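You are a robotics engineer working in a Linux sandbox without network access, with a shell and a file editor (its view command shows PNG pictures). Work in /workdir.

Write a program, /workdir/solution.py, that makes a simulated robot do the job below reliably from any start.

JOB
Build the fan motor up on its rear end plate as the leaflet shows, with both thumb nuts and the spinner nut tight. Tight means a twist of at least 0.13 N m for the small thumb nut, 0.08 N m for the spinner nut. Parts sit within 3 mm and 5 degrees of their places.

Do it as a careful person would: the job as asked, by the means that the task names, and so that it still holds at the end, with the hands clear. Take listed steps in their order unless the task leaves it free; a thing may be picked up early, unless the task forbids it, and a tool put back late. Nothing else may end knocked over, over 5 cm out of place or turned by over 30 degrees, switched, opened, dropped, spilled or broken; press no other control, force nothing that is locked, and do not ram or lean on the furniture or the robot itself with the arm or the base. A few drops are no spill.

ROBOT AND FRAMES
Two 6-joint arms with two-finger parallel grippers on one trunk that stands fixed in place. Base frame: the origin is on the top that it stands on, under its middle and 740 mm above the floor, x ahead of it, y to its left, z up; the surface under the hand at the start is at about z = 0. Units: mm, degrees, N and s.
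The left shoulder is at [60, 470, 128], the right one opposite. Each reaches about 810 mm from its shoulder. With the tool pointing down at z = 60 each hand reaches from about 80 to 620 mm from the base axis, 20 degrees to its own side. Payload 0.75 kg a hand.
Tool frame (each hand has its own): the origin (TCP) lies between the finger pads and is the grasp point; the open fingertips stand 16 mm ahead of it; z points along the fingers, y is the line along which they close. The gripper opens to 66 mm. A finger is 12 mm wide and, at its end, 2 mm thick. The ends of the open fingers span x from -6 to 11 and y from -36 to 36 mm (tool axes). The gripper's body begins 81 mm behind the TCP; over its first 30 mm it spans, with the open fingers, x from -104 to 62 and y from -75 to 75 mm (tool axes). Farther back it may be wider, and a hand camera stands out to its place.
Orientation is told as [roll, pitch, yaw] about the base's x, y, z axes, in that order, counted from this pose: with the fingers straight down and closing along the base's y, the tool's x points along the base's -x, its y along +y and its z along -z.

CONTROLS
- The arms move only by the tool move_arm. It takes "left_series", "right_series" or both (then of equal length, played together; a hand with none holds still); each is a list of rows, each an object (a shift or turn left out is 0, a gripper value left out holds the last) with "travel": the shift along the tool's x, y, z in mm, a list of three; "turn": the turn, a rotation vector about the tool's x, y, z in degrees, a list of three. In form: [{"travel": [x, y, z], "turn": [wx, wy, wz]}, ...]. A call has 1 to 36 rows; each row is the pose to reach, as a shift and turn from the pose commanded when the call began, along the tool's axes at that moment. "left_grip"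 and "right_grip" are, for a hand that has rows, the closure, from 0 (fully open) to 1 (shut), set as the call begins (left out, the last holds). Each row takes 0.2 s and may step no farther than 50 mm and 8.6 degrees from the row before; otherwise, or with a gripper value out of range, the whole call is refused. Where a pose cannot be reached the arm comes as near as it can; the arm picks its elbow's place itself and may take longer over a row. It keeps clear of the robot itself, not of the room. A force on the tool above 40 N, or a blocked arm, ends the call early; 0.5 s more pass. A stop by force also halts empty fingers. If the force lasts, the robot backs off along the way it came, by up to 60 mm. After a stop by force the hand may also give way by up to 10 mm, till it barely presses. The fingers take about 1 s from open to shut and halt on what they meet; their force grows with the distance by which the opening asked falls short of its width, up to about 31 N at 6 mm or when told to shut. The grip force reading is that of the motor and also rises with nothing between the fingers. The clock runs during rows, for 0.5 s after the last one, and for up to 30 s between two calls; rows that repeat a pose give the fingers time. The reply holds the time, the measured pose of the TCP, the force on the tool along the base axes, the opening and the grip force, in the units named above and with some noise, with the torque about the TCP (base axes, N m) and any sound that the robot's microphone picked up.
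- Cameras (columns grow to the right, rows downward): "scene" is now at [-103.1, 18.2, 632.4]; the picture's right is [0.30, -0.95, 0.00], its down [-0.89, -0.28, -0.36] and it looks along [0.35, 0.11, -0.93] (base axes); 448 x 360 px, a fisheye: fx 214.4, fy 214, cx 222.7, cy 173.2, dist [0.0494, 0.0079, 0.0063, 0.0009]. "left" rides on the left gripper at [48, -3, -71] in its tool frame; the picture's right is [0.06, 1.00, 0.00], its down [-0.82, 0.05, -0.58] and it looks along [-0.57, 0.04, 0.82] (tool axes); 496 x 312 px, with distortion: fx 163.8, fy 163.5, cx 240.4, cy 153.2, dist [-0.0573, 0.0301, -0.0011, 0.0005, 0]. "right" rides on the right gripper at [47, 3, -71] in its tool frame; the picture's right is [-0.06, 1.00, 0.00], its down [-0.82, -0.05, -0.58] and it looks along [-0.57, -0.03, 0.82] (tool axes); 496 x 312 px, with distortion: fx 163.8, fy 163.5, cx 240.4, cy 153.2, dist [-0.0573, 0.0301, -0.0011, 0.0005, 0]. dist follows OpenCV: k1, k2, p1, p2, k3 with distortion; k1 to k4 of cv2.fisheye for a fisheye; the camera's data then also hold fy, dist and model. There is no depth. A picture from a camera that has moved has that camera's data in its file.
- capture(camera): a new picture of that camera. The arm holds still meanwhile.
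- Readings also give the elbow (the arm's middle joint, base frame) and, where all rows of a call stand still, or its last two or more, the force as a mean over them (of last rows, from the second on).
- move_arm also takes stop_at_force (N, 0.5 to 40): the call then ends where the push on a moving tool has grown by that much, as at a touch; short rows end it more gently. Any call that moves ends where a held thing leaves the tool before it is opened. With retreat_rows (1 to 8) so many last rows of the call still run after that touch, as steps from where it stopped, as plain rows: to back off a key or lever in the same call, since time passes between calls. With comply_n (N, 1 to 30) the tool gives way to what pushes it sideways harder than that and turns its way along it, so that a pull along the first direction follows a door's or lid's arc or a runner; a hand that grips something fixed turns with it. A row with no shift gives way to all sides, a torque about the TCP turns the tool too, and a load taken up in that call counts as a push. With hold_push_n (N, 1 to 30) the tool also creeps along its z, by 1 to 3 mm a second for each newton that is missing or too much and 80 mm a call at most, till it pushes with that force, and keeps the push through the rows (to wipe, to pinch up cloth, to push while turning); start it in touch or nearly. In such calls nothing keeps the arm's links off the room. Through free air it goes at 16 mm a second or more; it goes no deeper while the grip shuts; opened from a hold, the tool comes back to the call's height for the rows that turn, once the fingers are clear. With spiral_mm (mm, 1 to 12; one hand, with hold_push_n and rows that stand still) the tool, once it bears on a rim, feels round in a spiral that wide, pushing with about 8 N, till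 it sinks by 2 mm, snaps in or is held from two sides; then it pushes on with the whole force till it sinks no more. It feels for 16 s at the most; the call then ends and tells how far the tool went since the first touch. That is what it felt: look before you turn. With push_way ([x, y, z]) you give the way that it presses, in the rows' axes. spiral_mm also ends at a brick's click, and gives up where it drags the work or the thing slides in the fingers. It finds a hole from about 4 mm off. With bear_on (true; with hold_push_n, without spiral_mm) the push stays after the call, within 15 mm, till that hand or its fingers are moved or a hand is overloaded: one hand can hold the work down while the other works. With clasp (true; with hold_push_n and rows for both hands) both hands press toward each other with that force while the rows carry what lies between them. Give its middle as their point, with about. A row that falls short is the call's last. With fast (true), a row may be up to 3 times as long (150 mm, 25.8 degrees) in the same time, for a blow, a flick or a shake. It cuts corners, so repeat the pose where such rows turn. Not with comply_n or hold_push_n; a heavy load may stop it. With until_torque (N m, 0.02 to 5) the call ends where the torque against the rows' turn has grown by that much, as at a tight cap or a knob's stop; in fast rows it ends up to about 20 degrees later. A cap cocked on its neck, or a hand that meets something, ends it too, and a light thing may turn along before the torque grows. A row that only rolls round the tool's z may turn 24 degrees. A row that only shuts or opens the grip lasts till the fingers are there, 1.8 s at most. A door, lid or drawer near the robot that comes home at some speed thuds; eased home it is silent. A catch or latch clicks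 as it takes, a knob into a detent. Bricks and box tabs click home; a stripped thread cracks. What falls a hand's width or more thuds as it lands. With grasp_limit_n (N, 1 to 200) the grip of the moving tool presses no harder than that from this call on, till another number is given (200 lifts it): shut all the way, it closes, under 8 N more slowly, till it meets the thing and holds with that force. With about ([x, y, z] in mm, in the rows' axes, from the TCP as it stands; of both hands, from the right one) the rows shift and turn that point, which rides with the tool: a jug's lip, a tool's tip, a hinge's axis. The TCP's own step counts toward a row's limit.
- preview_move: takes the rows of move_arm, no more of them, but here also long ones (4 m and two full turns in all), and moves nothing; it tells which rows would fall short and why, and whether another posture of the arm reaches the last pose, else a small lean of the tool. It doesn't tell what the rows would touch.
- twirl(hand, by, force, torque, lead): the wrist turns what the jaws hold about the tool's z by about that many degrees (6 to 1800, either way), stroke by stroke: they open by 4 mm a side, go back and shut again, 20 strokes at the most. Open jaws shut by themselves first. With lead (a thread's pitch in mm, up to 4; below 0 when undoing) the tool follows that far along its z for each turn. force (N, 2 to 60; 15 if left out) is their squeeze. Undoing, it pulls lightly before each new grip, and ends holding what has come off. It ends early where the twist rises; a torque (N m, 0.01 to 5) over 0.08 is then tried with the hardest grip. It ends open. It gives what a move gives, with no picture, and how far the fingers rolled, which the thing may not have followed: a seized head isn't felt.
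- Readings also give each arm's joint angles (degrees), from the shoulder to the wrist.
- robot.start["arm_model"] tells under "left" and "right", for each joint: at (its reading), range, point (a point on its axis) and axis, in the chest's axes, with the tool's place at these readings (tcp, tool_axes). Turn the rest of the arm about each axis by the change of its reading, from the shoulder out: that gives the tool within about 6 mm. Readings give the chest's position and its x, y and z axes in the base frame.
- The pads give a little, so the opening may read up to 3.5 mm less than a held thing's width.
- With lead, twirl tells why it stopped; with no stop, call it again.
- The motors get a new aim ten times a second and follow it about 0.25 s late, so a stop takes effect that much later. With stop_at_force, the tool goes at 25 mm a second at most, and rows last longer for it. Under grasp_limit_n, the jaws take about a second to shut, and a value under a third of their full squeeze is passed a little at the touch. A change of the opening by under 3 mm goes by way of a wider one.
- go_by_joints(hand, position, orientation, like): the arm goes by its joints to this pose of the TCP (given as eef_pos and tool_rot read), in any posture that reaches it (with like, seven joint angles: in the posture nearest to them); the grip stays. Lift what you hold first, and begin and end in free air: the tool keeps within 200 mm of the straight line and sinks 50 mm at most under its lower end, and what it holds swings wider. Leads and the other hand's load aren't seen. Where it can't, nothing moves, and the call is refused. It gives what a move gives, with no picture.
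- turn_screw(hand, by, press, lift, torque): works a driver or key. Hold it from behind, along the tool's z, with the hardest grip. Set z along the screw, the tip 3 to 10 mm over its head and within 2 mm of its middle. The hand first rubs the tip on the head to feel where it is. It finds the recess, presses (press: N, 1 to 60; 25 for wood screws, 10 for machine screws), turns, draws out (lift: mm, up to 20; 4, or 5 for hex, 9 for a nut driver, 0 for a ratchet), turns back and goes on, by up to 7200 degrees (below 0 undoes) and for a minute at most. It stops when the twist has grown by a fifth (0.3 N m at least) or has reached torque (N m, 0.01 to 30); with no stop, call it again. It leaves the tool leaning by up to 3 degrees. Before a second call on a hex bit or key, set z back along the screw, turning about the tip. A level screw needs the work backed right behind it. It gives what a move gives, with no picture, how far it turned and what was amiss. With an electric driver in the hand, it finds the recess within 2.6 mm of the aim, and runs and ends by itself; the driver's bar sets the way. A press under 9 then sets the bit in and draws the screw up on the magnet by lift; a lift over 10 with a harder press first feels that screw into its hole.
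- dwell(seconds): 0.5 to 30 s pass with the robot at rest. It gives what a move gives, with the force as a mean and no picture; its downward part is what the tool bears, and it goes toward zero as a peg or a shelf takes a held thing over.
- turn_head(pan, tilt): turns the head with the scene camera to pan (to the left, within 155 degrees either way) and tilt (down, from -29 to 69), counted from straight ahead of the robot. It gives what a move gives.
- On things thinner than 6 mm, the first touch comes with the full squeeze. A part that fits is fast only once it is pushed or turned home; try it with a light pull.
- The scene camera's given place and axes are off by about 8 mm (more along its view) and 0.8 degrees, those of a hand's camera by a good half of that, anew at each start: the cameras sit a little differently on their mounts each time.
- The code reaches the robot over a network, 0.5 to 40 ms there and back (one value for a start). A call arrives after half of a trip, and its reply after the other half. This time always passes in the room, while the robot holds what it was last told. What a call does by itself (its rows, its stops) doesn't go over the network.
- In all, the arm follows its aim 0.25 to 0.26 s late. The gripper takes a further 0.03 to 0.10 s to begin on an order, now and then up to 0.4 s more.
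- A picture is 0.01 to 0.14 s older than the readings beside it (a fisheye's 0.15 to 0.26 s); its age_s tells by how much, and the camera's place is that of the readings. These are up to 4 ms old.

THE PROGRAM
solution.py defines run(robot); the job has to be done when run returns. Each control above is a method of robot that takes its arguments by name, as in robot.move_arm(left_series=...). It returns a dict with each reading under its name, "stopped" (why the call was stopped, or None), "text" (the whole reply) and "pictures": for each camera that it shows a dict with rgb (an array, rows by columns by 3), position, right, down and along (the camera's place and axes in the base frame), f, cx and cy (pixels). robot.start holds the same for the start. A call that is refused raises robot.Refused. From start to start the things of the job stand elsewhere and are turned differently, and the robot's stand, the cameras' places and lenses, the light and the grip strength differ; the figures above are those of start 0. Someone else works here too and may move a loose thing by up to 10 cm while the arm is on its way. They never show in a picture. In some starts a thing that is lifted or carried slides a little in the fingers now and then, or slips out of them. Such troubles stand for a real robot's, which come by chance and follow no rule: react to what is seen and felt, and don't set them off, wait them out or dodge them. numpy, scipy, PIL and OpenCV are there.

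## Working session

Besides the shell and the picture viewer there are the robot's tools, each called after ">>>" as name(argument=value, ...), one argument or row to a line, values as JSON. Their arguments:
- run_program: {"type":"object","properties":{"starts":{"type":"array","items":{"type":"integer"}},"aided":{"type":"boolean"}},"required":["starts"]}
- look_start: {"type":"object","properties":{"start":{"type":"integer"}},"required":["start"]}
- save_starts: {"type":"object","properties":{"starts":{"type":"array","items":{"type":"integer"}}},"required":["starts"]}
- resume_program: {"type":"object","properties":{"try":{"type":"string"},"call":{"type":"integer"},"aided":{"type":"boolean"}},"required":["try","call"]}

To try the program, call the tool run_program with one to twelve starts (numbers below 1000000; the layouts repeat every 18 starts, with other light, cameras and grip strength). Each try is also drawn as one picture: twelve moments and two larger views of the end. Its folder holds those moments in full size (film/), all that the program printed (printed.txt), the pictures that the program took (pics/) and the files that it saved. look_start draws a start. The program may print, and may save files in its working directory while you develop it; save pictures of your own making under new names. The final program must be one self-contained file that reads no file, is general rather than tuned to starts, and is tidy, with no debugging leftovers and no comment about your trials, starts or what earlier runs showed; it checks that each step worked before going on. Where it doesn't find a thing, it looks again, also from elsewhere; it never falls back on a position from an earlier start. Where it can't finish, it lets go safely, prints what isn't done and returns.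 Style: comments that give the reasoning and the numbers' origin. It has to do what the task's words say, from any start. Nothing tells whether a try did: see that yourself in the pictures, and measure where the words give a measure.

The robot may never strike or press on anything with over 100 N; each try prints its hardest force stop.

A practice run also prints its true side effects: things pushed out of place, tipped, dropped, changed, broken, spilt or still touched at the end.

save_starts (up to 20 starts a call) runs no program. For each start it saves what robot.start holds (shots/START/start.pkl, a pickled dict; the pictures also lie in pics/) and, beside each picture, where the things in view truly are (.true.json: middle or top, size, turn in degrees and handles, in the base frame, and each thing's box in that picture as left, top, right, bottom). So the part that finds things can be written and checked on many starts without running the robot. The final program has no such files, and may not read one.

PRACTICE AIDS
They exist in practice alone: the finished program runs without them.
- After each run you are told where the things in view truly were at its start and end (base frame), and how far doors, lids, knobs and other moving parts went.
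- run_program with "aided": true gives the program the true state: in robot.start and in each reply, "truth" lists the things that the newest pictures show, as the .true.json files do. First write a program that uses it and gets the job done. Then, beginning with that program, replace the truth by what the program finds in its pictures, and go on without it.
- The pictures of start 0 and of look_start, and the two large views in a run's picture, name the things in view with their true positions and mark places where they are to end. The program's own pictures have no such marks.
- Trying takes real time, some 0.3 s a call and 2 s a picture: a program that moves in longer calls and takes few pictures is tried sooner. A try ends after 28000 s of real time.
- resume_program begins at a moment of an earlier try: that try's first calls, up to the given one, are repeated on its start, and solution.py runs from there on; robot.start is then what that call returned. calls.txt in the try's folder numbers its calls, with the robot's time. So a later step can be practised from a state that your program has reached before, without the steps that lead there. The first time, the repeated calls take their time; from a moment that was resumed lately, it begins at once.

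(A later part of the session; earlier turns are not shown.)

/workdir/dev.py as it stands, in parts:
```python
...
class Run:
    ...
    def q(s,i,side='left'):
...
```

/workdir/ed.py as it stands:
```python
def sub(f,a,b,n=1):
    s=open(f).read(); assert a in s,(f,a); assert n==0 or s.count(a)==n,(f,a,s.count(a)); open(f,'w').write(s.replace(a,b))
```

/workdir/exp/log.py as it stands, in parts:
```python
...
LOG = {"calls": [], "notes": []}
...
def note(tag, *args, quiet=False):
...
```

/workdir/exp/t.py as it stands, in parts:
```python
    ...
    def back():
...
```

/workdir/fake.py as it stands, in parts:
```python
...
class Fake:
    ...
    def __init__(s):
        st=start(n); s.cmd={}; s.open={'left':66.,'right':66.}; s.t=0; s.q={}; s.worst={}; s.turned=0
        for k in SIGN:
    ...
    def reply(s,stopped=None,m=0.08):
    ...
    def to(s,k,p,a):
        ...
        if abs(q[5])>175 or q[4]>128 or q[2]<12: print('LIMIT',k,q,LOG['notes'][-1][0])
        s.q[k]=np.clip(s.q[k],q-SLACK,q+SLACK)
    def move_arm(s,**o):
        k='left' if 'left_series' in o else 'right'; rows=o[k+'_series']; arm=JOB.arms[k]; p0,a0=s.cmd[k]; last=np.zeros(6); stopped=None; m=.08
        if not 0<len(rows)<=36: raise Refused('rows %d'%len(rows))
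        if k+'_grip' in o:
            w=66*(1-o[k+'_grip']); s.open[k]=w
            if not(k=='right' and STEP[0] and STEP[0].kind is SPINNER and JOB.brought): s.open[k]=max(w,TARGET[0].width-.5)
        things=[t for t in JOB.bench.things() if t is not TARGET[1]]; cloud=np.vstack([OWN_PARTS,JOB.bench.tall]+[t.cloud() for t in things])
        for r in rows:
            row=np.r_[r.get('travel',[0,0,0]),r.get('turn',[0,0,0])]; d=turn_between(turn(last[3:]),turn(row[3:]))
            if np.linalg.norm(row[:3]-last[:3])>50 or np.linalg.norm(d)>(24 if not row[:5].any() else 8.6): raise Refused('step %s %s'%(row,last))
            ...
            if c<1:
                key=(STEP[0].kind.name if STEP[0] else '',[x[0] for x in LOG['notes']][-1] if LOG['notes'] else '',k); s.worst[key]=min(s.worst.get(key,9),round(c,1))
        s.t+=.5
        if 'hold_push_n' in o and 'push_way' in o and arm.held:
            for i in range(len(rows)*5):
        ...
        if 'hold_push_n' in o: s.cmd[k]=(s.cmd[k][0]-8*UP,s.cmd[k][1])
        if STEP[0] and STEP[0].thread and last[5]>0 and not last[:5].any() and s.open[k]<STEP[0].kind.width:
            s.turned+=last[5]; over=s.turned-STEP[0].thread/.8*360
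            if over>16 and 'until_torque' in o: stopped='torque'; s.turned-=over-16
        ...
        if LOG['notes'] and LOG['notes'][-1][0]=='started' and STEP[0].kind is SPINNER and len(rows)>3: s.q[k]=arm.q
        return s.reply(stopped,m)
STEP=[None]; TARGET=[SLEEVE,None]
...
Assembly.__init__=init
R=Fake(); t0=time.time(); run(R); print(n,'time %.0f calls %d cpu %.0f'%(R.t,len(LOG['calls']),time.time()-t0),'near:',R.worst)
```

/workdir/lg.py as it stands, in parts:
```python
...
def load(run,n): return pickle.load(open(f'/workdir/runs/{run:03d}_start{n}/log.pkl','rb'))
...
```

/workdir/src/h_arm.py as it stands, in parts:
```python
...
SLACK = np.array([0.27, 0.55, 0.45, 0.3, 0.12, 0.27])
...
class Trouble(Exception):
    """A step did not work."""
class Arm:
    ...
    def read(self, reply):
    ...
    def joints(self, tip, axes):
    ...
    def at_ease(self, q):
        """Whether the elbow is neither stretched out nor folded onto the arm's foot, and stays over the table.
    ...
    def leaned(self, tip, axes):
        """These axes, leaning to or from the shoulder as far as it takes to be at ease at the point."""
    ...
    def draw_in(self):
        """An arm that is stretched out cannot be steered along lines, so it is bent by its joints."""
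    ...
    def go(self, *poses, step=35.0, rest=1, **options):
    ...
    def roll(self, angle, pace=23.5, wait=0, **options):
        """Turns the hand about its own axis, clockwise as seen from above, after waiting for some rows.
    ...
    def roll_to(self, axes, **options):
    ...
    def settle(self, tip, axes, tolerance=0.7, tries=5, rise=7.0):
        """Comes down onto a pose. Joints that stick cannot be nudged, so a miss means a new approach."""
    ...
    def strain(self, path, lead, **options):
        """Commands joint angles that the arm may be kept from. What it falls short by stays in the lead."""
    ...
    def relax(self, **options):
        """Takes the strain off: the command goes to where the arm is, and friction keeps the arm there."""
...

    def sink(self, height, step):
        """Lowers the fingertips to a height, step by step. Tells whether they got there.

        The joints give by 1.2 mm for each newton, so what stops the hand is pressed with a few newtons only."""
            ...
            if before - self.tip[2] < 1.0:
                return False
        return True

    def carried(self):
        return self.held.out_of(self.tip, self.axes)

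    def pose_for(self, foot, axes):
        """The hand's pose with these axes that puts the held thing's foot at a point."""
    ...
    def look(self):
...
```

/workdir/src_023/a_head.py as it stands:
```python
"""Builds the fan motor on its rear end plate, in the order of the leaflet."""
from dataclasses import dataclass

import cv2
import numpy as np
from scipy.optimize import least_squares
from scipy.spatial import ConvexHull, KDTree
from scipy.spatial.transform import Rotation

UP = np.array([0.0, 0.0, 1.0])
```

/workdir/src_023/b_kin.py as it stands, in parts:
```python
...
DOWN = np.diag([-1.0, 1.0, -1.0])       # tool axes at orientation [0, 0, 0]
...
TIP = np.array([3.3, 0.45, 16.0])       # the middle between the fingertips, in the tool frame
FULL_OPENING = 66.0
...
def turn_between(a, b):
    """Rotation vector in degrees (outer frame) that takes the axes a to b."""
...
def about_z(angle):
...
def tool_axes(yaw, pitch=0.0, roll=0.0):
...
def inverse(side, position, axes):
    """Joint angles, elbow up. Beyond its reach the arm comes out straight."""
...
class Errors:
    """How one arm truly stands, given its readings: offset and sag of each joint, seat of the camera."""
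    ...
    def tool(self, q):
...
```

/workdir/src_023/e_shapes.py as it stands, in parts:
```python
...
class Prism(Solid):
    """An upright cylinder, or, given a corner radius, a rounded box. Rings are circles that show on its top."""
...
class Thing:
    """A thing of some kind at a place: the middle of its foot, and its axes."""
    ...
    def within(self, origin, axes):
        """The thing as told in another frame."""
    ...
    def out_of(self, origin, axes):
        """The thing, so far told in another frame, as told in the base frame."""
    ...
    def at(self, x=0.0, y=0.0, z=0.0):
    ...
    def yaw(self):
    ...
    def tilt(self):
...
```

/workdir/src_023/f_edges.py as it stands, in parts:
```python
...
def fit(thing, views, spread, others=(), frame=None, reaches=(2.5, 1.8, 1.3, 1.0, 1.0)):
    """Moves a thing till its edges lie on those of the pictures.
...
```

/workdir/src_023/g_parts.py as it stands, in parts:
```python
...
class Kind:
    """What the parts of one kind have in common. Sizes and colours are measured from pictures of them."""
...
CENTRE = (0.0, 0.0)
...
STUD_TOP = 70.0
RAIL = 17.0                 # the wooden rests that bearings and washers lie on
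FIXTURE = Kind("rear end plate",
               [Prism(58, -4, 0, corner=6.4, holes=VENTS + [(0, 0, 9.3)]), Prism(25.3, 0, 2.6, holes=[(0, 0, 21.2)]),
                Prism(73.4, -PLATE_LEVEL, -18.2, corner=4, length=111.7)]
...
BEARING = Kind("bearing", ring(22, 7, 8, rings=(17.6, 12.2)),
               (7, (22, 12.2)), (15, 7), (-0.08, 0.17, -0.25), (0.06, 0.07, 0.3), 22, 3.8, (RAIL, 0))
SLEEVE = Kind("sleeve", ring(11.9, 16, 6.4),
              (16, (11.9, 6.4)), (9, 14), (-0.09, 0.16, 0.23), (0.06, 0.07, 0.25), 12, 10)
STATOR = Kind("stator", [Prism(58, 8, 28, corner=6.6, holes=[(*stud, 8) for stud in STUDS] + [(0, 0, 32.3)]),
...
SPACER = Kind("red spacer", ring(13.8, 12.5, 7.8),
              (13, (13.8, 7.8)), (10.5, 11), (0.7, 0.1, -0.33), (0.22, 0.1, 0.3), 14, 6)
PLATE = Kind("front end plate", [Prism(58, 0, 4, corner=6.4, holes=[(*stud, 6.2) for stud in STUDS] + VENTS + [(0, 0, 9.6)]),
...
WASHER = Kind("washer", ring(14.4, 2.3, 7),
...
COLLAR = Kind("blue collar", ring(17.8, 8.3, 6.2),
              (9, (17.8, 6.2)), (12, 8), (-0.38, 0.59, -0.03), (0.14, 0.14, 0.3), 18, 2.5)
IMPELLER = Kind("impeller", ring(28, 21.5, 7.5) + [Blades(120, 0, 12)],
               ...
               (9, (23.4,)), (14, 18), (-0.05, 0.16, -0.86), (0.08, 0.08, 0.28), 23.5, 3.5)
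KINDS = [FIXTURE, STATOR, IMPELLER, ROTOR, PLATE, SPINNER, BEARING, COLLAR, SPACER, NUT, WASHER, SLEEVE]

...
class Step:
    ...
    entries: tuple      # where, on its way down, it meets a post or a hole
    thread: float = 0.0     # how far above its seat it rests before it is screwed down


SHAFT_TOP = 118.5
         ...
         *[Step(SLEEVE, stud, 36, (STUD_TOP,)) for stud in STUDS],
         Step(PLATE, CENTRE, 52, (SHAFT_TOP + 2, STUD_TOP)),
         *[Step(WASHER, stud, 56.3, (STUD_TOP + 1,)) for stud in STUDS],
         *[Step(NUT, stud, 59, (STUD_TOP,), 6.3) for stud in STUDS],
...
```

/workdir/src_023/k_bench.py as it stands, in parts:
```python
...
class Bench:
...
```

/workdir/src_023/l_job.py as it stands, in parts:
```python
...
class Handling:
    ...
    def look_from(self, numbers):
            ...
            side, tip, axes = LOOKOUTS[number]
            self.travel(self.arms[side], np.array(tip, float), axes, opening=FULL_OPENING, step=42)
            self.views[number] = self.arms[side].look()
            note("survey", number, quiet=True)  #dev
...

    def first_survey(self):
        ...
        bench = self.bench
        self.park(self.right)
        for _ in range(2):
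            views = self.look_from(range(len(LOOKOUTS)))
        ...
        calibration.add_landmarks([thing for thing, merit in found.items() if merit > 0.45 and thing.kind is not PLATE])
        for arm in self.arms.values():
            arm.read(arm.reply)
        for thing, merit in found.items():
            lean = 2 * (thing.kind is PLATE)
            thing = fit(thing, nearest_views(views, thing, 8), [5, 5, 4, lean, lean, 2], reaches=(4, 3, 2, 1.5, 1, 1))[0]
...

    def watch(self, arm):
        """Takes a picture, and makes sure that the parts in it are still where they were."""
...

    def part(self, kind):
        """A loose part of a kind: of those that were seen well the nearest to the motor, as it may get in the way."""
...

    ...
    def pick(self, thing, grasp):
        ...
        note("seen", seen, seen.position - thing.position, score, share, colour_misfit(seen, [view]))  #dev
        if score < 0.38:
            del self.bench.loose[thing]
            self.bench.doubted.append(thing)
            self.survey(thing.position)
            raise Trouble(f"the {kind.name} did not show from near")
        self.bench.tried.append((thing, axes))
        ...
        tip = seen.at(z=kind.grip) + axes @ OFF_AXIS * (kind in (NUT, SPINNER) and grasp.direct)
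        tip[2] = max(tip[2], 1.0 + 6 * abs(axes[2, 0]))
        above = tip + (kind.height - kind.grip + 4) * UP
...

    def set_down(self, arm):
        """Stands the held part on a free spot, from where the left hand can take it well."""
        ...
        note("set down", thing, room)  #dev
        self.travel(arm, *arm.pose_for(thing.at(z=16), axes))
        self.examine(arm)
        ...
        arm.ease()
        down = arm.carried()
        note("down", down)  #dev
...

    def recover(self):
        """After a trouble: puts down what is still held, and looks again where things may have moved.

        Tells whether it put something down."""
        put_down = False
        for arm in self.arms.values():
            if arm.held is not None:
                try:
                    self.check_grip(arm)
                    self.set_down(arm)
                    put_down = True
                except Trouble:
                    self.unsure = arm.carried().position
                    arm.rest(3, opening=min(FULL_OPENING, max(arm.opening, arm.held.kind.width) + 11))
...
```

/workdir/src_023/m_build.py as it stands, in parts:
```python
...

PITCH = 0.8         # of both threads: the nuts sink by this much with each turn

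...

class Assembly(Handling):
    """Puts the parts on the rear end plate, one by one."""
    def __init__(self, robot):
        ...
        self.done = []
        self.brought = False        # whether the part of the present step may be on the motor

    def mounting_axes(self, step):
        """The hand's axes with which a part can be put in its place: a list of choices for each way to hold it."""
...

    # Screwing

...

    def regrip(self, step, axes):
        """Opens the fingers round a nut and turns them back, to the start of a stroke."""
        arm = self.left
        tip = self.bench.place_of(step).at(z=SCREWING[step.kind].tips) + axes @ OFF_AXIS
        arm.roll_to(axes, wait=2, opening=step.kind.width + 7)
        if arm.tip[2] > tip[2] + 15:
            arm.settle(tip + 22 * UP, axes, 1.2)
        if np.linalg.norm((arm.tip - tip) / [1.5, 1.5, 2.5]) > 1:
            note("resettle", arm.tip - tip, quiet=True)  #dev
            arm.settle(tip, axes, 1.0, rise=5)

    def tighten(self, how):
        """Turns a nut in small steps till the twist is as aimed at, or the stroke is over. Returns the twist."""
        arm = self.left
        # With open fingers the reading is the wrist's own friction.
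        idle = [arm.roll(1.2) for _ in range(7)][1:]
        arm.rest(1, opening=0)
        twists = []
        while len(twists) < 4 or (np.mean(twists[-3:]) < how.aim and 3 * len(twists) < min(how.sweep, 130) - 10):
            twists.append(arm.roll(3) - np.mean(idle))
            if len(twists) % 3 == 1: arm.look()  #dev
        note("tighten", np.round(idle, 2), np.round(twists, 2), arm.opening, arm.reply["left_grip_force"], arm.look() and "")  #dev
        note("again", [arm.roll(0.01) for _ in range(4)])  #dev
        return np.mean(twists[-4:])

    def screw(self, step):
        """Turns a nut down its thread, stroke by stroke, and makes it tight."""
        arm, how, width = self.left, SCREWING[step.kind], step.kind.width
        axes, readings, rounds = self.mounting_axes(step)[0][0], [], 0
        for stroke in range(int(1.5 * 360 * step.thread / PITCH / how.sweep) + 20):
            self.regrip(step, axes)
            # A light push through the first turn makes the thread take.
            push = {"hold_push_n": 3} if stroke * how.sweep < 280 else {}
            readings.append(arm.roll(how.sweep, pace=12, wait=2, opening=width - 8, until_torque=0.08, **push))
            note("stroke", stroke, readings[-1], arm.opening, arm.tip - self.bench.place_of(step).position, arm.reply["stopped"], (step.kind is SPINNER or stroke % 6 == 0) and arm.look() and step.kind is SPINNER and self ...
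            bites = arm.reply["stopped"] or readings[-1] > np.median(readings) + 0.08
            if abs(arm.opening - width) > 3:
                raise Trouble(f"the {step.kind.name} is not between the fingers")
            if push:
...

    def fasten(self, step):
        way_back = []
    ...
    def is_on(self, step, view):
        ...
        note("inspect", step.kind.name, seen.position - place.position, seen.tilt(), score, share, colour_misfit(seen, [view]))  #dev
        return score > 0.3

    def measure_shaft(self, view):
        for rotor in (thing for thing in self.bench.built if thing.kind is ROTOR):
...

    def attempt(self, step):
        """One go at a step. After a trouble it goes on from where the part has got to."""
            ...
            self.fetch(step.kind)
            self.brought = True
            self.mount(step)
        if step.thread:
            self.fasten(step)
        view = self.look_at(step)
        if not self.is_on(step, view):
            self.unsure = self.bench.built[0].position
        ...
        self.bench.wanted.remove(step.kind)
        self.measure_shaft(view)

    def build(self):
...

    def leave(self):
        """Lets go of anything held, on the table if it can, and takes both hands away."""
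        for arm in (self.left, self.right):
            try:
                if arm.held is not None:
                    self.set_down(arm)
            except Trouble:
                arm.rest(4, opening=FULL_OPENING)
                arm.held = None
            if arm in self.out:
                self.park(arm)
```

```bash
cd /workdir && python - <<'EOF'
from lg import *
import collections
D=collections.defaultdict(list); H=collections.defaultdict(list); M=collections.defaultdict(list)
for n in (0,2,3,5,6,7,8,9,11,14,15,16):
    L=load(23,n)
    for t,c,a in L['notes']:
        if t=='seen': D[a[0][1]].append((round(a[3],2),round(a[2],2)))
        if t=='held': H[a[0][1]].append(round(a[2],2))
    f=[a for t,c,a in L['notes'] if t=='found']
    if f:
        for k,m in f[0][-1]: M[k[1]].append(round(m,2))
for k in D: print(k,'seen',sorted(D[k])[:7],'held',sorted(H[k])[:6],np.median(H[k]),'merit',sorted(M[k])[:6])
EOF
```

```text
front end plate seen [(np.float64(0.61), np.float64(0.71)), (np.float64(0.69), np.float64(0.77)), (np.float64(0.7), np.float64(0.76)), (np.float64(0.7), np.float64(0.8)), (np.float64(0.71), np.float64(0.77)), (np.float64(0.72), np.float64(0.73)), (np.float64(0.72), np.float64(0.74))] held [np.float64(0.3), np.float64(0.39), np.float64(0.44), np.float64(0.46), np.float64(0.51), np.float64(0.57)] 0.64 merit [np.float64(0.72), np.float64(0.74), np.float64(0.74), np.float64(0.75), np.float64(0.77), np.float64(0.8)]
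bearing seen [(np.float64(0.67), np.float64(0.65)), (np.float64(0.72), np.float64(0.69)), (np.float64(0.73), np.float64(0.69)), (np.float64(0.74), np.float64(0.72)), (np.float64(0.79), np.float64(0.73)), (np.float64(0.8), np.float64(0.76)), (np.float64(0.8), np.float64(0.77))] held [np.float64(0.41), np.float64(0.43), np.float64(0.44), np.float64(0.48), np.float64(0.5), np.float64(0.51)] 0.65 merit [np.float64(0.43), np.float64(0.46), np.float64(0.48), np.float64(0.5), np.float64(0.51), np.float64(0.51)]
sleeve seen [(np.float64(0.6), np.float64(0.52)), (np.float64(0.61), np.float64(0.67)), (np.float64(0.66), np.float64(0.46)), (np.float64(0.66), np.float64(0.5)), (np.float64(0.71), np.float64(0.57)), (np.float64(0.71), np.float64(0.66)), (np.float64(0.73), np.float64(0.59))] held [np.float64(0.35), np.float64(0.36), np.float64(0.39), np.float64(0.4), np.float64(0.4), np.float64(0.42)] 0.56 merit [np.float64(0.49), np.float64(0.56), np.float64(0.58), np.float64(0.62), np.float64(0.62), np.float64(0.63)]
thumb nut seen [(np.float64(0.33), np.float64(0.35)), (np.float64(0.58), np.float64(0.46)), (np.float64(0.61), np.float64(0.63)), (np.float64(0.63), np.float64(0.6)), (np.float64(0.64), np.float64(0.61)), (np.float64(0.68), np.float64(0.51)), (np.float64(0.68), np.float64(0.66))] held [np.float64(0.33), np.float64(0.34), np.float64(0.34), np.float64(0.36), np.float64(0.41), np.float64(0.42)] 0.535 merit [np.float64(0.48), np.float64(0.58), np.float64(0.58), np.float64(0.59), np.float64(0.64), np.float64(0.65)]
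stator seen [(np.float64(0.46), np.float64(0.52)), (np.float64(0.47), np.float64(0.51)), (np.float64(0.47), np.float64(0.56)), (np.float64(0.52), np.float64(0.5)), (np.float64(0.52), np.float64(0.54)), (np.float64(0.53), np.float64(0.52)), (np.float64(0.55), np.float64(0.49))] held [np.float64(0.4), np.float64(0.43), np.float64(0.44), np.float64(0.45), np.float64(0.45), np.float64(0.45)] 0.47 merit [np.float64(0.49), np.float64(0.49), np.float64(0.52), np.float64(0.53), np.float64(0.55), np.float64(0.55)]
rotor seen [(np.float64(0.41), np.float64(0.62)), (np.float64(0.42), np.float64(0.6)), (np.float64(0.46), np.float64(0.51)), (np.float64(0.46), np.float64(0.65)), (np.float64(0.46), np.float64(0.68)), (np.float64(0.48), np.float64(0.56)), (np.float64(0.51), np.float64(0.46))] held [np.float64(0.45), np.float64(0.51), np.float64(0.51), np.float64(0.53), np.float64(0.53), np.float64(0.54)] 0.65 merit [np.float64(0.44), np.float64(0.48), np.float64(0.5), np.float64(0.5), np.float64(0.52), np.float64(0.53)]
red spacer seen [(np.float64(0.75), np.float64(0.65)), (np.float64(0.77), np.float64(0.69)), (np.float64(0.78), np.float64(0.6)), (np.float64(0.78), np.float64(0.64)), (np.float64(0.83), np.float64(0.66)), (np.float64(0.83), np.float64(0.67)), (np.float64(0.85), np.float64(0.62))] held [np.float64(0.29), np.float64(0.4), np.float64(0.42), np.float64(0.43), np.float64(0.47), np.float64(0.48)] 0.53 merit [np.float64(0.38), np.float64(0.52), np.float64(0.55), np.float64(0.56), np.float64(0.57), np.float64(0.6)]
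washer seen [(np.float64(0.26), np.float64(0.52)), (np.float64(0.27), np.float64(0.54)), (np.float64(0.31), np.float64(0.53)), (np.float64(0.33), np.float64(0.54)), (np.float64(0.33), np.float64(0.54)), (np.float64(0.49), np.float64(0.53)), (np.float64(0.67), np.float64(0.54))] held [np.float64(0.54), np.float64(0.58), np.float64(0.61), np.float64(0.62), np.float64(0.62), np.float64(0.63)] 0.675 merit [np.float64(0.38), np.float64(0.42), np.float64(0.63), np.float64(0.67), np.float64(0.67), np.float64(0.68)]
blue collar seen [(np.float64(0.76), np.float64(0.66)), (np.float64(0.81), np.float64(0.7)), (np.float64(0.89), np.float64(0.71)), (np.float64(0.9), np.float64(0.65)), (np.float64(0.93), np.float64(0.71))] held [np.float64(0.4), np.float64(0.72), np.float64(0.75), np.float64(0.75), np.float64(0.76), np.float64(0.76)] 0.77 merit [np.float64(0.68), np.float64(0.72), np.float64(0.77), np.float64(0.78), np.float64(0.8), np.float64(0.82)]
impeller seen [(np.float64(0.37), np.float64(0.58)), (np.float64(0.41), np.float64(0.62)), (np.float64(0.57), np.float64(0.5)), (np.float64(0.57), np.float64(0.67)), (np.float64(0.61), np.float64(0.83)), (np.float64(0.72), np.float64(0.62))] held [np.float64(0.25), np.float64(0.31), np.float64(0.33), np.float64(0.43), np.float64(0.45), np.float64(0.53)] 0.55 merit [np.float64(0.51), np.float64(0.52), np.float64(0.68), np.float64(0.79), np.float64(0.79), np.float64(0.81)]
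spinner nut seen [(np.float64(0.61), np.float64(0.54)), (np.float64(0.68), np.float64(0.57)), (np.float64(0.72), np.float64(0.62)), (np.float64(0.75), np.float64(0.65)), (np.float64(0.75), np.float64(0.72))] held [np.float64(0.56), np.float64(0.56), np.float64(0.57), np.float64(0.59), np.float64(0.6), np.float64(0.68)] 0.64 merit [np.float64(0.45), np.float64(0.67), np.float64(0.72), np.float64(0.72), np.float64(0.73), np.float64(0.76)]
```

```bash
cd /workdir && cat > /tmp/e2.py <<'EOF'
from ed import sub
def between(f,a,b,new):
    s=open(f).read(); i=s.index(a); j=s.index(b,i) if b else len(s); open(f,'w').write(s[:i]+new+s[j:])
sub('src/a_head.py','from dataclasses import dataclass\n','from contextlib import suppress\nfrom dataclasses import dataclass\n')
f='src/h_arm.py'
sub(f,'''        """Lowers the fingertips to a height, step by step. Tells whether they got there.
''','''        """Lowers the fingertips, step by step, to a height or till something stops them.
''')
sub(f,'''                return False
        return True
''','''                break
''')
sub(f,'''    def carried(self):''','''    def tug(self):
        """Pulls upward with about 6 N. Tells whether the hand is held back."""
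        self.relax()
        height, goal = self.tip[2], self.joints(self.tip + 7 * UP, self.axes)
        self.strain([goal] * 2, np.where(abs(goal - self.q) > 0.1, np.sign(goal - self.q) * SLACK, 0))
        risen = self.tip[2] - height
        note("tug", risen, self.reply[self.side + "_force"])  #dev
        self.relax()
        return risen < 3.5

    def carried(self):''')
f='src/g_parts.py'
sub(f,'22, 3.8, (RAIL, 0))','22, 3.5, (RAIL, 0))')
sub(f,'(0.06, 0.07, 0.25), 12, 10)','(0.06, 0.07, 0.25), 12, 5)')
sub(f,'(0.22, 0.1, 0.3), 14, 6)','(0.22, 0.1, 0.3), 14, 5)')
sub(f,'(0.14, 0.14, 0.3), 18, 2.5)','(0.14, 0.14, 0.3), 18, 1.8)')
sub(f,'''KINDS = [FIXTURE''','''POST = Kind("top of a stud or of the shaft", [Prism(5.5, -25, 0)], (), (), (), ())
KINDS = [FIXTURE''')
sub(f,'''    thread: float = 0.0     # how far above its seat it rests before it is screwed down
''','''    thread: float = 0.0     # how far above its seat it rests before it is screwed down
    slack: float = 4.0      # how far above its place it may be let go, if it will not go lower
''')
sub(f,'(SHAFT_TOP + 2, STUD_TOP)),','(SHAFT_TOP + 2, STUD_TOP), slack=3),')
sub(f,'Step(WASHER, stud, 56.3, (STUD_TOP + 1,))','Step(WASHER, stud, 56.8, (STUD_TOP + 1,), slack=9.5)')

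f='src/l_job.py'
sub(f,'''            self.travel(self.arms[side], np.array(tip, float), axes, opening=FULL_OPENING, step=42)
''','''            # A picture serves wherever the hand has got to.
            with suppress(Trouble):
                self.travel(self.arms[side], np.array(tip, float), axes, opening=FULL_OPENING, step=42)
''')
sub(f,'''        self.park(self.right)
        for _ in range(2):''','''        for arm in self.arms.values():
            arm.draw_in()
        self.park(self.right)
        for _ in range(2):''')
between(f,'    def watch(self','    def part(self','''    def seek(self, things):
        """Looks for parts that are not where they were seen: nearby, or anywhere if the sightings were faint."""
        merit = max([self.bench.loose.pop(thing) for thing in things])
        self.survey(things[0].position if merit > 0.45 else None)

    def watch(self, arm):
        """Takes a picture, and makes sure that the parts in it are still where they were."""
        view = arm.look()
        gone = self.bench.missing(view)
        note("watch", gone, quiet=not gone)  #dev
        if gone:
            self.bench.doubted += gone
            self.seek(gone)
            self.bench.faint += gone
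            raise Trouble(f"a {gone[0].kind.name} was not where it had been")
        return view

''')
sub(f,'''        if score < 0.38:
            del self.bench.loose[thing]
            self.bench.doubted.append(thing)
            self.survey(thing.position)
''','''        if score < 0.38 or share < 0.35:
            self.bench.doubted.append(thing)
            self.seek([thing])
''')
between(f,"        tip[2] = max(tip[2], 1.0 + 6","    def set_down(self",'''        # A plate that lies on other parts is gripped higher, so that they stay behind.
        tip[2] = max(tip[2] + (kind is PLATE and tip[2] > 4), 1.0 + 6 * abs(axes[2, 0]))
        above = tip + (kind.height - kind.grip + 4) * UP
        arm.go((above, arm.leaned(above, axes)), opening=grasp.opening)
        arm.settle(tip + min(kind.height - kind.grip + 3, 15) * UP, axes, 1.0)
        arm.go((tip + UP, axes), step=5)
        if kind is WASHER and seen.position[2] < 5:
            arm.sink(-4, 3)
            arm.relax()
        elif abs(arm.tip - tip).max() > 0.8:
            arm.settle(tip, axes, 0.7, tries=3, rise=5)
        arm.rest(1, opening=0)
        note("shut", arm.tip - tip, arm.opening, arm.reply[arm.side + "_grip_force"])  #dev
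        del self.bench.loose[thing]
        # The pads give, so the opening reads up to 3.5 mm less than the width.
        if not -3.5 < arm.opening - kind.width < 2:
            arm.rest(3, opening=grasp.opening)
            raise Trouble(f"the fingers did not close on the {kind.name} as they should")
        # Closing, the fingers centre it between them.
        arm.held = seen.within(arm.tip, arm.axes)
        arm.held.position[1] = 0
        arm.go((arm.tip + 22 * UP, arm.leaned(arm.tip + 22 * UP, axes)), step=7, rest=2)
        self.examine(arm)
        self.unsure = None

    def check_grip(self, arm):
        if arm.opening < 2:
            name, self.unsure, arm.held = arm.held.kind.name, arm.carried().position, None
            raise Trouble(f"the {name} has slipped out of the fingers")

    def examine(self, arm):
        """Measures how the part sits in the fingers, and returns the picture."""
        self.check_grip(arm)
        view, held, kind, fits = arm.look(), arm.carried(), arm.held.kind, []
        for slide in np.arange(0, min(kind.height - kind.grip, 13), 2.5):
            seen, share = fit(Thing(kind, held.position - slide * UP, held.axes), [view],
                              [0.6, 0.5, 0.75 if slide else 0.15, 0.5, 0.7, 2 * kind.square], frame=arm.axes)
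            # From the camera's side a slide down looks much like a shift across, which is the less likely.
            across = (seen.position - held.position) @ arm.axes[:, 0]
            fits.append((share - 0.04 * across**2 - 0.1 * (slide > 0), seen))
            note("slide", slide, share, (seen.position - held.position) @ arm.axes, quiet=True)  #dev
        merit, seen = max(fits, key=lambda each: each[0])
        note("held", arm.held, seen.within(arm.tip, arm.axes).position - arm.held.position, merit, arm.opening)  #dev
        arm.held = seen.within(arm.tip, arm.axes)
        return view

    def lower(self, arm, height):
        """Lowers the held part's foot to a height, or till it bears on something. Returns the height that it got to."""
        # A washer is so thin that a harder push would turn it in the fingers.
        arm.sink(height + arm.tip[2] - arm.carried().position[2], 3 if arm.held.kind is WASHER else 4.5)
        self.check_grip(arm)
        return arm.carried().position[2]

''')
between(f,"        self.travel(arm, *arm.pose_for(thing.at(z=16), axes))","        down = arm.carried()",'''        self.travel(arm, *arm.pose_for(thing.at(z=18), axes))
        self.examine(arm)
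        axes = thing.axes @ arm.held.axes.T
        for _ in range(3):
            arm.settle(*arm.pose_for(thing.at(z=5), axes), 1.5)
            self.lower(arm, thing.position[2] - 12)
            arm.relax()
            # The rotor stands on the end of its shaft, and topples if it leans by 5 degrees.
            if arm.carried().tilt() < 1.5:
                break
''')
between(f,"    def recover(self",None,'''    def recover(self):
        """After a trouble: puts down what is still held, and looks again where things may have moved.

        Tells whether it put something down."""
        holding = [arm for arm in self.arms.values() if arm.held is not None]
        for arm in holding:
            self.check_grip(arm)
            self.set_down(arm)
        if self.unsure is not None:
            self.survey(self.unsure)
            self.unsure = None
        return bool(holding)
''')

f='src/m_build.py'
between(f,"PITCH = 0.8","class Assembly",'''TURNS = 6           # from where a thread takes to the nut's seat


@dataclass
class Screwing:
    """How a kind of nut is turned."""
    yaw: float      # the hand's at the start of a stroke, against the rear plate
    sweep: float    # of one stroke
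    tips: float     # the fingertips above the nut's seat
    tight: float    # the job's twist (N m)
    aim: float      # that, with a margin for the readings' noise


# At a stud the fingers meet the shaft beyond 30 degrees either way; on the shaft the wrist's range is the limit.
SCREWING = {NUT: Screwing(WORK_YAW + 30, 60, 8, 0.13, 0.20), SPINNER: Screwing(90, 288, 3.5, 0.08, 0.15)}


def next_aim(misses):
    """Where a part is the most likely to go onto its post, given the places where it did not (mm off the aim)."""
    steps = np.arange(-4, 4.1, 0.25)
    grid = np.array([(x, y) for x in steps for y in steps])

    def goes_on(places):
        # Chamfers guide a part from about 1.4 mm off.
        return 1 / (1 + np.exp((np.linalg.norm(places[:, None] - grid, axis=2) - 1.4) / 0.3))

    # The aim is off by some 0.85 mm as a rule, and now and then by 2 mm.
    chance = sum(weight * np.exp(-(grid**2).sum(1) / (2 * spread**2)) for weight, spread in [(1, 0.85), (0.05, 2)])
    chance *= np.prod(1 - 0.85 * goes_on(np.reshape(misses, (-1, 2))), axis=0)
    return grid[np.argmax(goes_on(grid) @ chance)]


''')
sub(f,'''        self.brought = False        # whether the part of the present step may be on the motor
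''','''        self.brought = False        # whether the part of the present step may be on the motor
        self.bias = np.zeros(3)     # from where the posts are reckoned to be to where the hand's camera sees them
''')
between(f,"    def sink(self","    # Screwing",'''    def line_up(self, step, axes):
        """Brings the held part over its post, and measures both. Returns the hand's axes that set the part straight."""
        arm, fixture = self.left, self.bench.built[0]
        self.travel(arm, *arm.pose_for(fixture.at(*step.at, step.entries[0] + 14) + self.bias, axes))
        view = self.examine(arm)
        if step.entries[0] >= STUD_TOP:
            post = Thing(POST, fixture.at(*step.at, SHAFT_TOP if step.at == CENTRE else STUD_TOP) + self.bias)
            others = [thing for thing in self.bench.built if thing.kind is not ROTOR] + [arm.carried()]
            # One picture tells well where an upright post is sideways, but not how far away it is.
            seen, share = fit(post, [view], [0, 0.9, 0, 0, 0, 0], others, arm.axes, (2.5, 2, 1.5, 1, 1))
            self.bias += 0.8 * (seen.position - post.position) * (share > 0.5)
            note("post", (seen.position - post.position) @ arm.axes, share, self.bias)  #dev
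        if step.kind.square:
            return fixture.axes @ about_z(180 * round((arm.carried().yaw() - fixture.yaw()) / 180)) @ arm.held.axes.T
        if step.kind is ROTOR:
            return Rotation.align_vectors(UP, axes @ arm.held.axes[:, 2])[0].as_matrix() @ axes
        return axes

    def insert(self, step, axes):
        """Lowers the held part into its place, or, if it is a nut, starts its thread.

        Where it catches on the way, it is lifted a little and tried somewhat aside."""
        arm, fixture, misses = self.left, self.bench.built[0], []
        entries = [fixture.at(z=entry)[2] for entry in step.entries]
        # Fingertips that reach below a part's foot land first.
        rest = fixture.at(z=step.seat + step.thread + max(0, -step.kind.grip))[2]
        for tries in (4, 8, 12):
            axes, height = self.line_up(step, axes), entries[0]
            place, self.brought = (fixture.at(*step.at) + self.bias)[:2], True
            while len(misses) < tries:
                off = arm.settle(*arm.pose_for(np.r_[place + next_aim(misses), height + 3], axes))
                note("over", off, next_aim(misses))  #dev
                ahead = [entry for entry in entries if entry < height - 15]
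                height = self.lower(arm, ahead[0] + 8 if ahead else rest - 4)
                aside = arm.carried().position[:2] - place
                note("low", height - rest, aside, arm.look() and "")  #dev
                if ahead and height < ahead[0] + 11:
                    height = ahead[0]
                    continue
                # Heights are known to about 1 mm.
                if height < rest + (2.3 if len(misses) < 2 else step.slack):
                    if not step.thread:
                        return
                    arm.roll(60)
                    if arm.tug():
                        return
                    height = entries[0]
                misses.append(aside)
        raise Trouble(f"the {step.kind.name} would not go into its place")

    def mount(self, step):
        """Puts the held part on the motor and lets it go."""
        arm, bench = self.left, self.bench
        choices = [axes for each in self.mounting_axes(step) for axes in each
                   if not step.kind.square or abs((bench.built[0].axes.T @ axes @ arm.held.axes.T)[0, 0]) > 0.7]
        self.insert(step, max(choices, key=lambda axes: min(self.mounting_room(step, axes, bench.loose), 8)))
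        arm.relax()
        self.release(arm, 7 if step.thread else 11)

''')
between(f,"    def regrip(self","    def tighten(self",'''    def regrip(self, step, axes):
        """Opens the fingers round a nut and turns them back, to the start of a stroke."""
        arm = self.left
        tip = self.bench.place_of(step).at(z=SCREWING[step.kind].tips) + self.bias + axes @ OFF_AXIS
        arm.roll_to(axes, wait=2, opening=step.kind.width + 7)
        if arm.tip[2] > tip[2] + 15:
            arm.settle(tip + 22 * UP, axes, 1.2)
        if abs(arm.tip - tip).max() > 2.2:
            note("resettle", arm.tip - tip, quiet=True)  #dev
            arm.settle(tip, axes, 1.0, rise=5)

    def spin_down(self, step):
        """Turns a nut down its thread in quick strokes, to just short of its seat."""
        arm, how, width = self.left, SCREWING[step.kind], step.kind.width
        axes = self.mounting_axes(step)[0][0]
        for stroke in range(int((360 * TURNS - 60) / how.sweep)):
            self.regrip(step, axes)
            reading = arm.roll(how.sweep, pace=21, wait=2, opening=width - 8)
            note("stroke", stroke, reading, arm.opening, arm.tip - self.bench.place_of(step).position, stroke % 8 == 0 and arm.look() and "", quiet=True)  #dev
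            if abs(arm.opening - width) > 3:
                raise Trouble(f"the {step.kind.name} is not between the fingers")

''')
between(f,"    def screw(self","    def fasten(self",'''    def screw(self, step):
        """Turns a nut down its thread and makes it tight."""
        how, axes = SCREWING[step.kind], self.mounting_axes(step)[0][0]
        self.spin_down(step)
        for _ in range(4):
            self.regrip(step, axes)
            twist = self.tighten(how)
            if twist > how.tight:
                break
        self.regrip(step, axes)
        return twist

''')
sub(f,'''        return score > 0.3
''','''        # A bearing's rings look like those of what it sits on, so it has to score higher.
        return score > (0.58 if step.kind is BEARING else 0.43)
''')
between(f,"    def measure_shaft(self","    def attempt(self","")
sub(f,'''            self.brought = True
            self.mount(step)''','''            self.mount(step)''')
sub(f,'''        view = self.look_at(step)
        if not self.is_on(step, view):''','''        if not self.is_on(step, self.look_at(step)):''')
sub(f,"        self.measure_shaft(view)\n","")
between(f,"    def leave(self",None,'''    def leave(self):
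        """Lets go of anything held, on a free spot if it can, and takes both hands away."""
        for arm in (self.left, self.right):
            with suppress(Trouble):
                if arm.held is not None:
                    self.set_down(arm)
            if arm.held is not None:
                arm.sink(0, 4.5)
                arm.relax()
                self.release(arm)
            if arm in self.out:
                self.park(arm)
''')
EOF
PYTHONPATH=/workdir python /tmp/e2.py && python mk.py && python t22.py 23 0 2 3 5 6 7 8 9 16 2>&1 | tail -22 | cut -c1-220
```

```text
0 bearing 0:h0(-0.1 0.1)0.73/0.60/1.0 2:h0(-0.2 -2.2)0.71/0.47/1.9 3:h0(-1.0 -2.5)0.79/0.60/1.5 5:h-1(-1.7 -0.7)0.68/0.38/0.5 6:h0(-1.1 -1.6)0.77/0.58/1.9 7:h0(-0.2 -2.3)0.78/0.53/1.3 8:h0(0.7 -2.1)0.77/0.54/1.4 9:h0(0.8
1 sleeve 0:h0(-0.3 0.1)0.61/0.65/0.7 2:h0(-0.3 0.3)0.63/0.70/0.8 3:h0(-0.7 -0.3)0.62/0.85/0.5 5:h0(-0.2 -0.1)0.62/0.79/1.0 6:h0(-0.2 0.2)0.63/0.64/0.9 7:h0(0.0 0.2)0.62/0.70/0.4 8:h0(-0.4 0.2)0.56/0.74/1.0 9:h0(-0.3 -0.1
2 sleeve 0:h0(0.9 -0.8)0.53/0.49/0.6 2:h0(-2.0 0.6)0.53/0.36/0.7 3:h0(1.0 -0.3)0.59/0.55/0.5 5:h0(-2.2 0.6)0.58/0.33/0.9 6:h0(-2.1 0.9)0.55/0.49/0.8 7:h0(-1.8 1.2)0.61/0.38/1.1 8:h0(-0.9 -1.8)0.60/0.51/0.7 9:h0(-2.4 -0.0
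3 stator 0:h0(-0.4 0.4)0.56/0.56/0.5 2:h0(0.1 1.4)0.51/0.54/1.4 3:h0(-0.2 0.6)0.59/0.55/0.4 5:h0(-0.2 0.3)0.61/0.61/0.3 6:h0(-0.7 0.5)0.62/0.55/0.2 7:h0(-0.1 1.1)0.53/0.51/0.6 8:h0(-0.4 1.1)0.51/0.52/1.5 9:h0(0.2 0.8)0.5
4 rotor 0:h0(-1.7 1.3)0.56/0.49/0.5 2:h0(-0.9 0.9)0.64/0.44/0.4 3:h0(0.8 -0.0)0.57/0.50/0.3 5:h0(-1.5 1.5)0.58/0.43/0.9 6:h0(1.4 0.5)0.65/0.55/0.7 8:h0(-1.1 1.9)0.63/0.46/0.3 9:h0(-1.3 -0.4)0.66/0.44/0.5 16:h0(-1.0 1.0)0
5  spacer 0:h0(1.6 -0.3)0.56/0.50/1.1 2:h0(0.7 -0.1)0.78/0.58/1.3 3:h0(-0.1 0.5)0.61/0.59/0.7 5:h0(-0.4 0.7)0.68/0.64/1.0 6:h0(0.2 -0.0)0.75/0.75/1.2 8:h0(-0.7 0.7)0.73/0.67/1.4 9:h0(2.3 -0.8)0.79/0.49/1.3 16:h0(0.8 -0.1
6 bearing 0:NO(2.3 1.1)0.43/0.33/4.9 2:h0(0.3 0.5)0.75/0.67/0.7 3:NO(0.8 -2.0)0.50/0.37/1.4 5:NO(0.3 -1.8)0.51/0.32/1.4 6:h0(-0.2 -0.2)0.81/0.78/1.9 8:h0(-0.0 1.0)0.77/0.73/1.2 9:h0(0.4 -1.0)0.82/0.72/1.2 16:h0(-0.1 0.3)
7 sleeve 0:h0(-0.1 -0.3)0.53/0.63/0.7 2:h0(-0.3 0.2)0.60/0.73/0.8 3:h0(-0.0 0.2)0.49/0.60/0.6 5:h0(0.0 0.1)0.52/0.58/1.1 6:h0(-0.0 0.5)0.55/0.63/1.1 8:h0(-0.8 0.7)0.65/0.70/0.6 9:h0(-0.2 -0.4)0.60/0.81/0.6 16:h0(0.3 -0.1
8 sleeve 0:h0(0.8 -0.2)0.67/0.81/0.8 2:h0(0.9 0.3)0.55/0.57/0.8 3:h0(0.4 0.2)0.70/0.84/0.5 6:NO(2.0 1.8)0.42/0.50/2.1 6:NO(2.5 -1.8)0.42/0.39/1.6 8:h0(0.5 1.2)0.58/0.67/0.7 9:h0(0.7 -0.5)0.58/0.66/0.6 16:h0(1.0 0.2)0.70/
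9 d plate 0:h0(-0.1 0.5)0.63/0.76/0.8 2:h0(-0.2 1.1)0.66/0.78/1.8 6:h-2(-0.3 0.5)0.66/0.80/1.2 8:h0(0.3 0.6)0.75/0.82/0.6 9:h0(-0.8 -0.5)0.73/0.78/0.8 16:h0(0.3 0.4)0.65/0.76/1.3
10 washer 0:h1(-1.1 0.1)0.77/0.86/1.9 2:h0(0.4 0.1)0.70/0.79/1.4 6:NO(1.1 1.1)0.38/0.33/3.1 8:h0(-0.1 0.9)0.70/0.82/1.7 9:h0(0.1 -0.4)0.70/0.81/1.2 16:h0(-0.0 0.3)0.77/0.79/1.4
11 washer 0:h0(-0.3 -0.0)0.45/0.43/2.4 2:h0(0.5 0.5)0.57/0.69/1.9 6:h-4(1.4 0.3)0.51/0.56/2.1 8:h0(-2.5 -1.8)0.59/0.51/2.7 16:h0(-1.0 -0.5)0.63/0.55/2.2
12 umb nut 0:h0(0.0 0.2)0.58/0.57/2.3 2:h0(0.8 0.7)0.66/0.74/3.1 6:NO(2.5 -2.1)0.26/0.23/3.2 6:h-2(1.2 0.3)0.62/0.68/2.8 8:h0(-0.0 1.1)0.71/0.86/3.0 16:h0(0.1 0.3)0.65/0.72/2.8
13 umb nut 0:h4(-1.2 0.6)0.64/0.70/2.2 2:h0(0.3 0.8)0.71/0.78/2.1 8:h0(-0.1 1.0)0.67/0.73/2.2 16:NO(0.8 1.0)0.36/0.35/3.6 16:NO(0.6 0.1)0.36/0.33/3.7 16:NO(0.3 -0.4)0.34/0.26/3.7 16:NO(0.9 -0.7)0.36/0.34/3.6 16:NO(1.4 1.
14  collar 0:h0(-0.0 0.9)0.74/0.67/0.9 2:NO(1.9 1.2)0.37/0.30/3.2 8:h0(-0.3 1.6)0.78/0.82/1.0
15 mpeller 0:h-1(1.1 1.6)0.53/0.62/2.9 2:h-10(2.8 2.0)0.45/0.44/3.2 8:h0(-1.2 1.1)0.66/0.85/3.0
16 ner nut 0:h0(1.4 0.5)0.60/0.41/7.9 2:h4(-1.7 0.0)0.62/0.65/3.7 2:h3(0.1 -0.6)0.63/0.68/3.5 2:h2(-0.4 -0.2)0.59/0.64/3.6 2:h1(-0.1 -0.4)0.59/0.68/4.2 2:h0(-1.0 0.0)0.57/0.60/3.6 8:h0(1.2 0.2)0.58/0.58/3.9 8:h0(0.7 -0.7
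```

```bash
cd /workdir && cat > /tmp/e3.py <<'EOF'
from ed import sub
def between(f,a,b,new):
    s=open(f).read(); i=s.index(a); j=s.index(b,i) if b else len(s); open(f,'w').write(s[:i]+new+s[j:])
f='fake.py'
sub(f,"""        s.q[k]=np.clip(s.q[k],q-SLACK,q+SLACK)
""","""        s.q[k]=np.clip(s.q[k],q-SLACK,q+SLACK)
        if k=='left' and np.prod(np.sin(np.radians(q[:2])))<-.23 or q[2]>149: s.odd[k,LOG['notes'][-1][0] if LOG['notes'] else '']=q.round()
        arm=JOB.arms[k]; p,a=arm.errors.tool(s.q[k]); tip=p+a@TIP; lift=-tip[2]
        if arm.held and s.open[k]<arm.held.kind.width:
            h=arm.held.out_of(tip,a); st=STEP[0]; on=np.linalg.norm((h.position-JOB.bench.built[0].position)[:2])<40 and h.kind is st.kind
            floor=(JOB.bench.built[0].position[2]+st.seat+st.thread if on else min(h.kind.feet))+max(0,-h.kind.grip)
            lift=floor-h.position[2]
            if on and s.turned>30: s.q[k]=arm.joints(tip+lift*UP,a)
        if lift>0: s.q[k]=arm.joints(tip+lift*UP,a)
""")
sub(f,"s.worst={};","s.worst={}; s.odd={};")
between(f,"        if 'hold_push_n' in o and 'push_way'","        if STEP[0] and STEP[0].thread","")
between(f,"            s.turned+=last[5]","        return s.reply(stopped,m)","""            s.turned+=last[5]; m+=min(.2,.02*max(s.turned-2160,0))
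""")
sub(f,"'near:',R.worst)","'near:',R.worst,'odd:',R.odd)")
EOF
PYTHONPATH=/workdir python /tmp/e3.py && for n in 0 2; do python fake.py $n 2>&1 | tail -8 | cut -c1-600 & done; wait
```

```text
The thumb nut took a twist of 0.20 N m.
The thumb nut took a twist of 0.20 N m.
The spinner nut took a twist of 0.14 N m.
0 time 1250 calls 1025 cpu 25 near: {('bearing', 'seen', 'left'): np.float64(-0.9), ('bearing', 'sink', 'left'): np.float64(0.4), ('bearing', 'low', 'left'): np.float64(0.4), ('red spacer', 'low', 'left'): np.float64(0.7), ('washer', 'sink', 'left'): np.float64(0.3), ('washer', 'low', 'left'): np.float64(0.3), ('thumb nut', 'sink', 'left'): np.float64(0.5), ('thumb nut', 'low', 'left'): np.float64(0.7), ('thumb nut', 'tug', 'left'): np.float64(0.7), ('thumb nut', 'resettle', 'left'): np.float64(-0.9), ('thumb nut', 'stroke', 'left'): np.float64(-1.0), ('thumb nut', 'again', 'left'): np.float64
The thumb nut took a twist of 0.20 N m.
The thumb nut took a twist of 0.20 N m.
The spinner nut took a twist of 0.14 N m.
2 time 1312 calls 1049 cpu 35 near: {('bearing', 'sink', 'left'): np.float64(0.4), ('bearing', 'low', 'left'): np.float64(0.4), ('sleeve', 'seen', 'left'): np.float64(-0.4), ('stator', 'seen', 'left'): np.float64(-2.9), ('stator', 'shut', 'left'): np.float64(0.7), ('red spacer', 'low', 'left'): np.float64(0.7), ('washer', 'sink', 'left'): np.float64(0.3), ('washer', 'low', 'left'): np.float64(0.3), ('thumb nut', 'sink', 'left'): np.float64(0.5), ('thumb nut', 'low', 'left'): np.float64(0.7), ('thumb nut', 'tug', 'left'): np.float64(0.7), ('thumb nut', 'resettle', 'left'): np.float64(-0.9), ('t
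```

```bash
cd /workdir && sed -i 's/min(s.worst.get(key,9),round(c,1))/min(s.worst.get(key,9),round(float(c),1))/; s/if c<1:/if c<0:/' fake.py && for n in 2 6; do python fake.py $n 2>&1 | tail -1 | cut -c1-1500 & done; wait; for n in 14 16; do python fake.py $n 2>&1 | tail -1 | cut -c1-1500 & done; wait; grep -v "^\." /tmp/fake2/log.txt | awk '/STEP stator/{f=1} f' | head -12 | cut -c1-200
```

```text
6 time 1309 calls 1048 cpu 34 near: {('thumb nut', 'resettle', 'left'): -0.9, ('thumb nut', 'stroke', 'left'): -1.0, ('thumb nut', 'again', 'left'): -0.4, ('spinner nut', 'blocker', 'right'): -3.4} odd: {}
2 time 1312 calls 1049 cpu 37 near: {('sleeve', 'seen', 'left'): -0.4, ('stator', 'seen', 'left'): -2.9, ('thumb nut', 'resettle', 'left'): -0.9, ('thumb nut', 'stroke', 'left'): -1.0, ('thumb nut', 'again', 'left'): -0.4, ('spinner nut', 'blocker', 'right'): -3.3} odd: {}
14 time 1331 calls 1069 cpu 52 near: {('thumb nut', 'resettle', 'left'): -0.9, ('thumb nut', 'stroke', 'left'): -1.0, ('thumb nut', 'again', 'left'): -0.4, ('spinner nut', 'blocker', 'right'): -4.1} odd: {}
16 time 773 calls 620 cpu 58 near: {} odd: {}
209 255s STEP stator
209 255s in the way spinner(253.2 17.6 0.0)
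209 255s pick spinner(253.2 17.6 0.0) left yaw 180 lean 0 room 3.2 merit 0.6 open 40
213 263s seen spinner(253.2 17.6 0.0) [0. 0. 0.] 0.60 0.60 1.00
218 270s shut [ 0. -0.  0.] 23.00 0
220 271s held spinner(-2.5 0.0 3.5) [-0.  0. -0.] 0.60 23.00
220 271s set down spinner(190.0 -60.0 0.0) 11.89
223 278s held spinner(-2.5 0.0 3.5) [-0. -0. -0.] 0.60 23.00
227 282s down spinner(190.0 -60.0 0.0)
229 284s pick stator(387.0 6.3 0.0 y154) left yaw 154 lean 0 room 8.7 merit 5.9 open 66
234 293s seen stator(387.0 6.3 0.0 y154) [0. 0. 0.] 0.60 0.60 1.00
239 299s shut [-0. -0.  0.] 57.50 0
```

```bash
cd /workdir && grep -v "^\." /tmp/fake16/log.txt | tail -14 | cut -c1-260; python - <<'EOF'
exec(open('/workdir/dev.py').read())
A=type('A',(Arm,),{'__init__':lambda s,side:(setattr(s,'side',side),setattr(s,'errors',Errors(side)))and None})
for side,tip,axes in LOOKOUTS+[('left',(250,420,230),tool_axes(0)),('right',(250,-420,230),tool_axes(0))]:
    a=A(side); tip=np.array(tip,float); l=a.leaned(tip,axes); d=np.linalg.norm(turn_between(axes,l))
    if d>0 or not a.at_ease(a.joints(tip,l)): print(side,tip,round(d),a.joints(tip,l))
EOF
```

```text
589 733s held rotor(-33.4 0.0 74.9 t24.0) [0. 0. 0.] 0.60 6.50
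589 733s set down rotor(130.0 240.0 0.0) 11.99
592 740s held rotor(-33.4 0.0 74.9 t24.0) [ 0. -0.  0.] 0.60 6.50
596 744s down rotor(130.0 240.0 0.0)
598 747s pick rotor(130.0 240.0 0.0) left yaw -75 lean 12 room 40.0 merit -7.6 open 23
602 750s seen rotor(130.0 240.0 0.0) [0. 0. 0.] 0.60 0.60 1.00
607 757s shut [ 0. -0.  0.] 6.50 0
609 758s held rotor(-17.0 0.0 80.2 t12.0) [-0. -0. -0.] 0.60 6.50
609 758s set down rotor(130.0 240.0 0.0) 11.99
611 761s held rotor(-17.0 -0.0 80.2 t12.0) [-0. -0.  0.] 0.60 6.50
615 765s down rotor(130.0 240.0 0.0)
618 768s TROUBLE the rotor cannot be gripped from above 
618 768s GAVE UP the rotor could not be fitted
619 773s END 4
left [360.  20. 175.] 2 [ 56.04  42.68  31.31   0.01 104.01  56.05]
left [270. 300. 190.] 10 [ 44.5  -15.35 110.84  -7.44  85.88  44.47]
left [150. 250. 175.] 8 [ 60.19 -13.15 112.9    7.64  93.14  60.4 ]
left [200. 240. 175.] 6 [  59.25  -12.45  110.85    0.06   87.61 -110.76]
right [360. -20. 175.] 2 [ 55.99  42.29  32.03   0.01 103.68  55.99]
```

```bash
cd /workdir && python - <<'EOF'
exec(open('/workdir/dev.py').read())
for z in (3,20,82,105,150):
    print(z,[(r,*inverse('left',np.array([60+r,470,z+16.]),DOWN)[1:3].round().tolist()) for r in range(160,330,20)])
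EOF
```

```text
3 [(160, -21.0, 156.0), (180, -17.0, 152.0), (200, -13.0, 149.0), (220, -9.0, 145.0), (240, -6.0, 141.0), (260, -2.0, 137.0), (280, 1.0, 133.0), (300, 4.0, 129.0), (320, 7.0, 125.0)]
20 [(160, -25.0, 154.0), (180, -20.0, 151.0), (200, -16.0, 147.0), (220, -12.0, 144.0), (240, -9.0, 140.0), (260, -5.0, 136.0), (280, -2.0, 132.0), (300, 2.0, 128.0), (320, 5.0, 123.0)]
82 [(160, -34.0, 146.0), (180, -29.0, 143.0), (200, -25.0, 140.0), (220, -21.0, 137.0), (240, -17.0, 133.0), (260, -13.0, 130.0), (280, -9.0, 126.0), (300, -5.0, 122.0), (320, -2.0, 118.0)]
105 [(160, -36.0, 142.0), (180, -31.0, 140.0), (200, -27.0, 137.0), (220, -23.0, 133.0), (240, -19.0, 130.0), (260, -15.0, 127.0), (280, -11.0, 123.0), (300, -7.0, 119.0), (320, -4.0, 115.0)]
150 [(160, -38.0, 135.0), (180, -34.0, 132.0), (200, -29.0, 129.0), (220, -25.0, 127.0), (240, -21.0, 123.0), (260, -17.0, 120.0), (280, -14.0, 117.0), (300, -10.0, 113.0), (320, -6.0, 109.0)]
```

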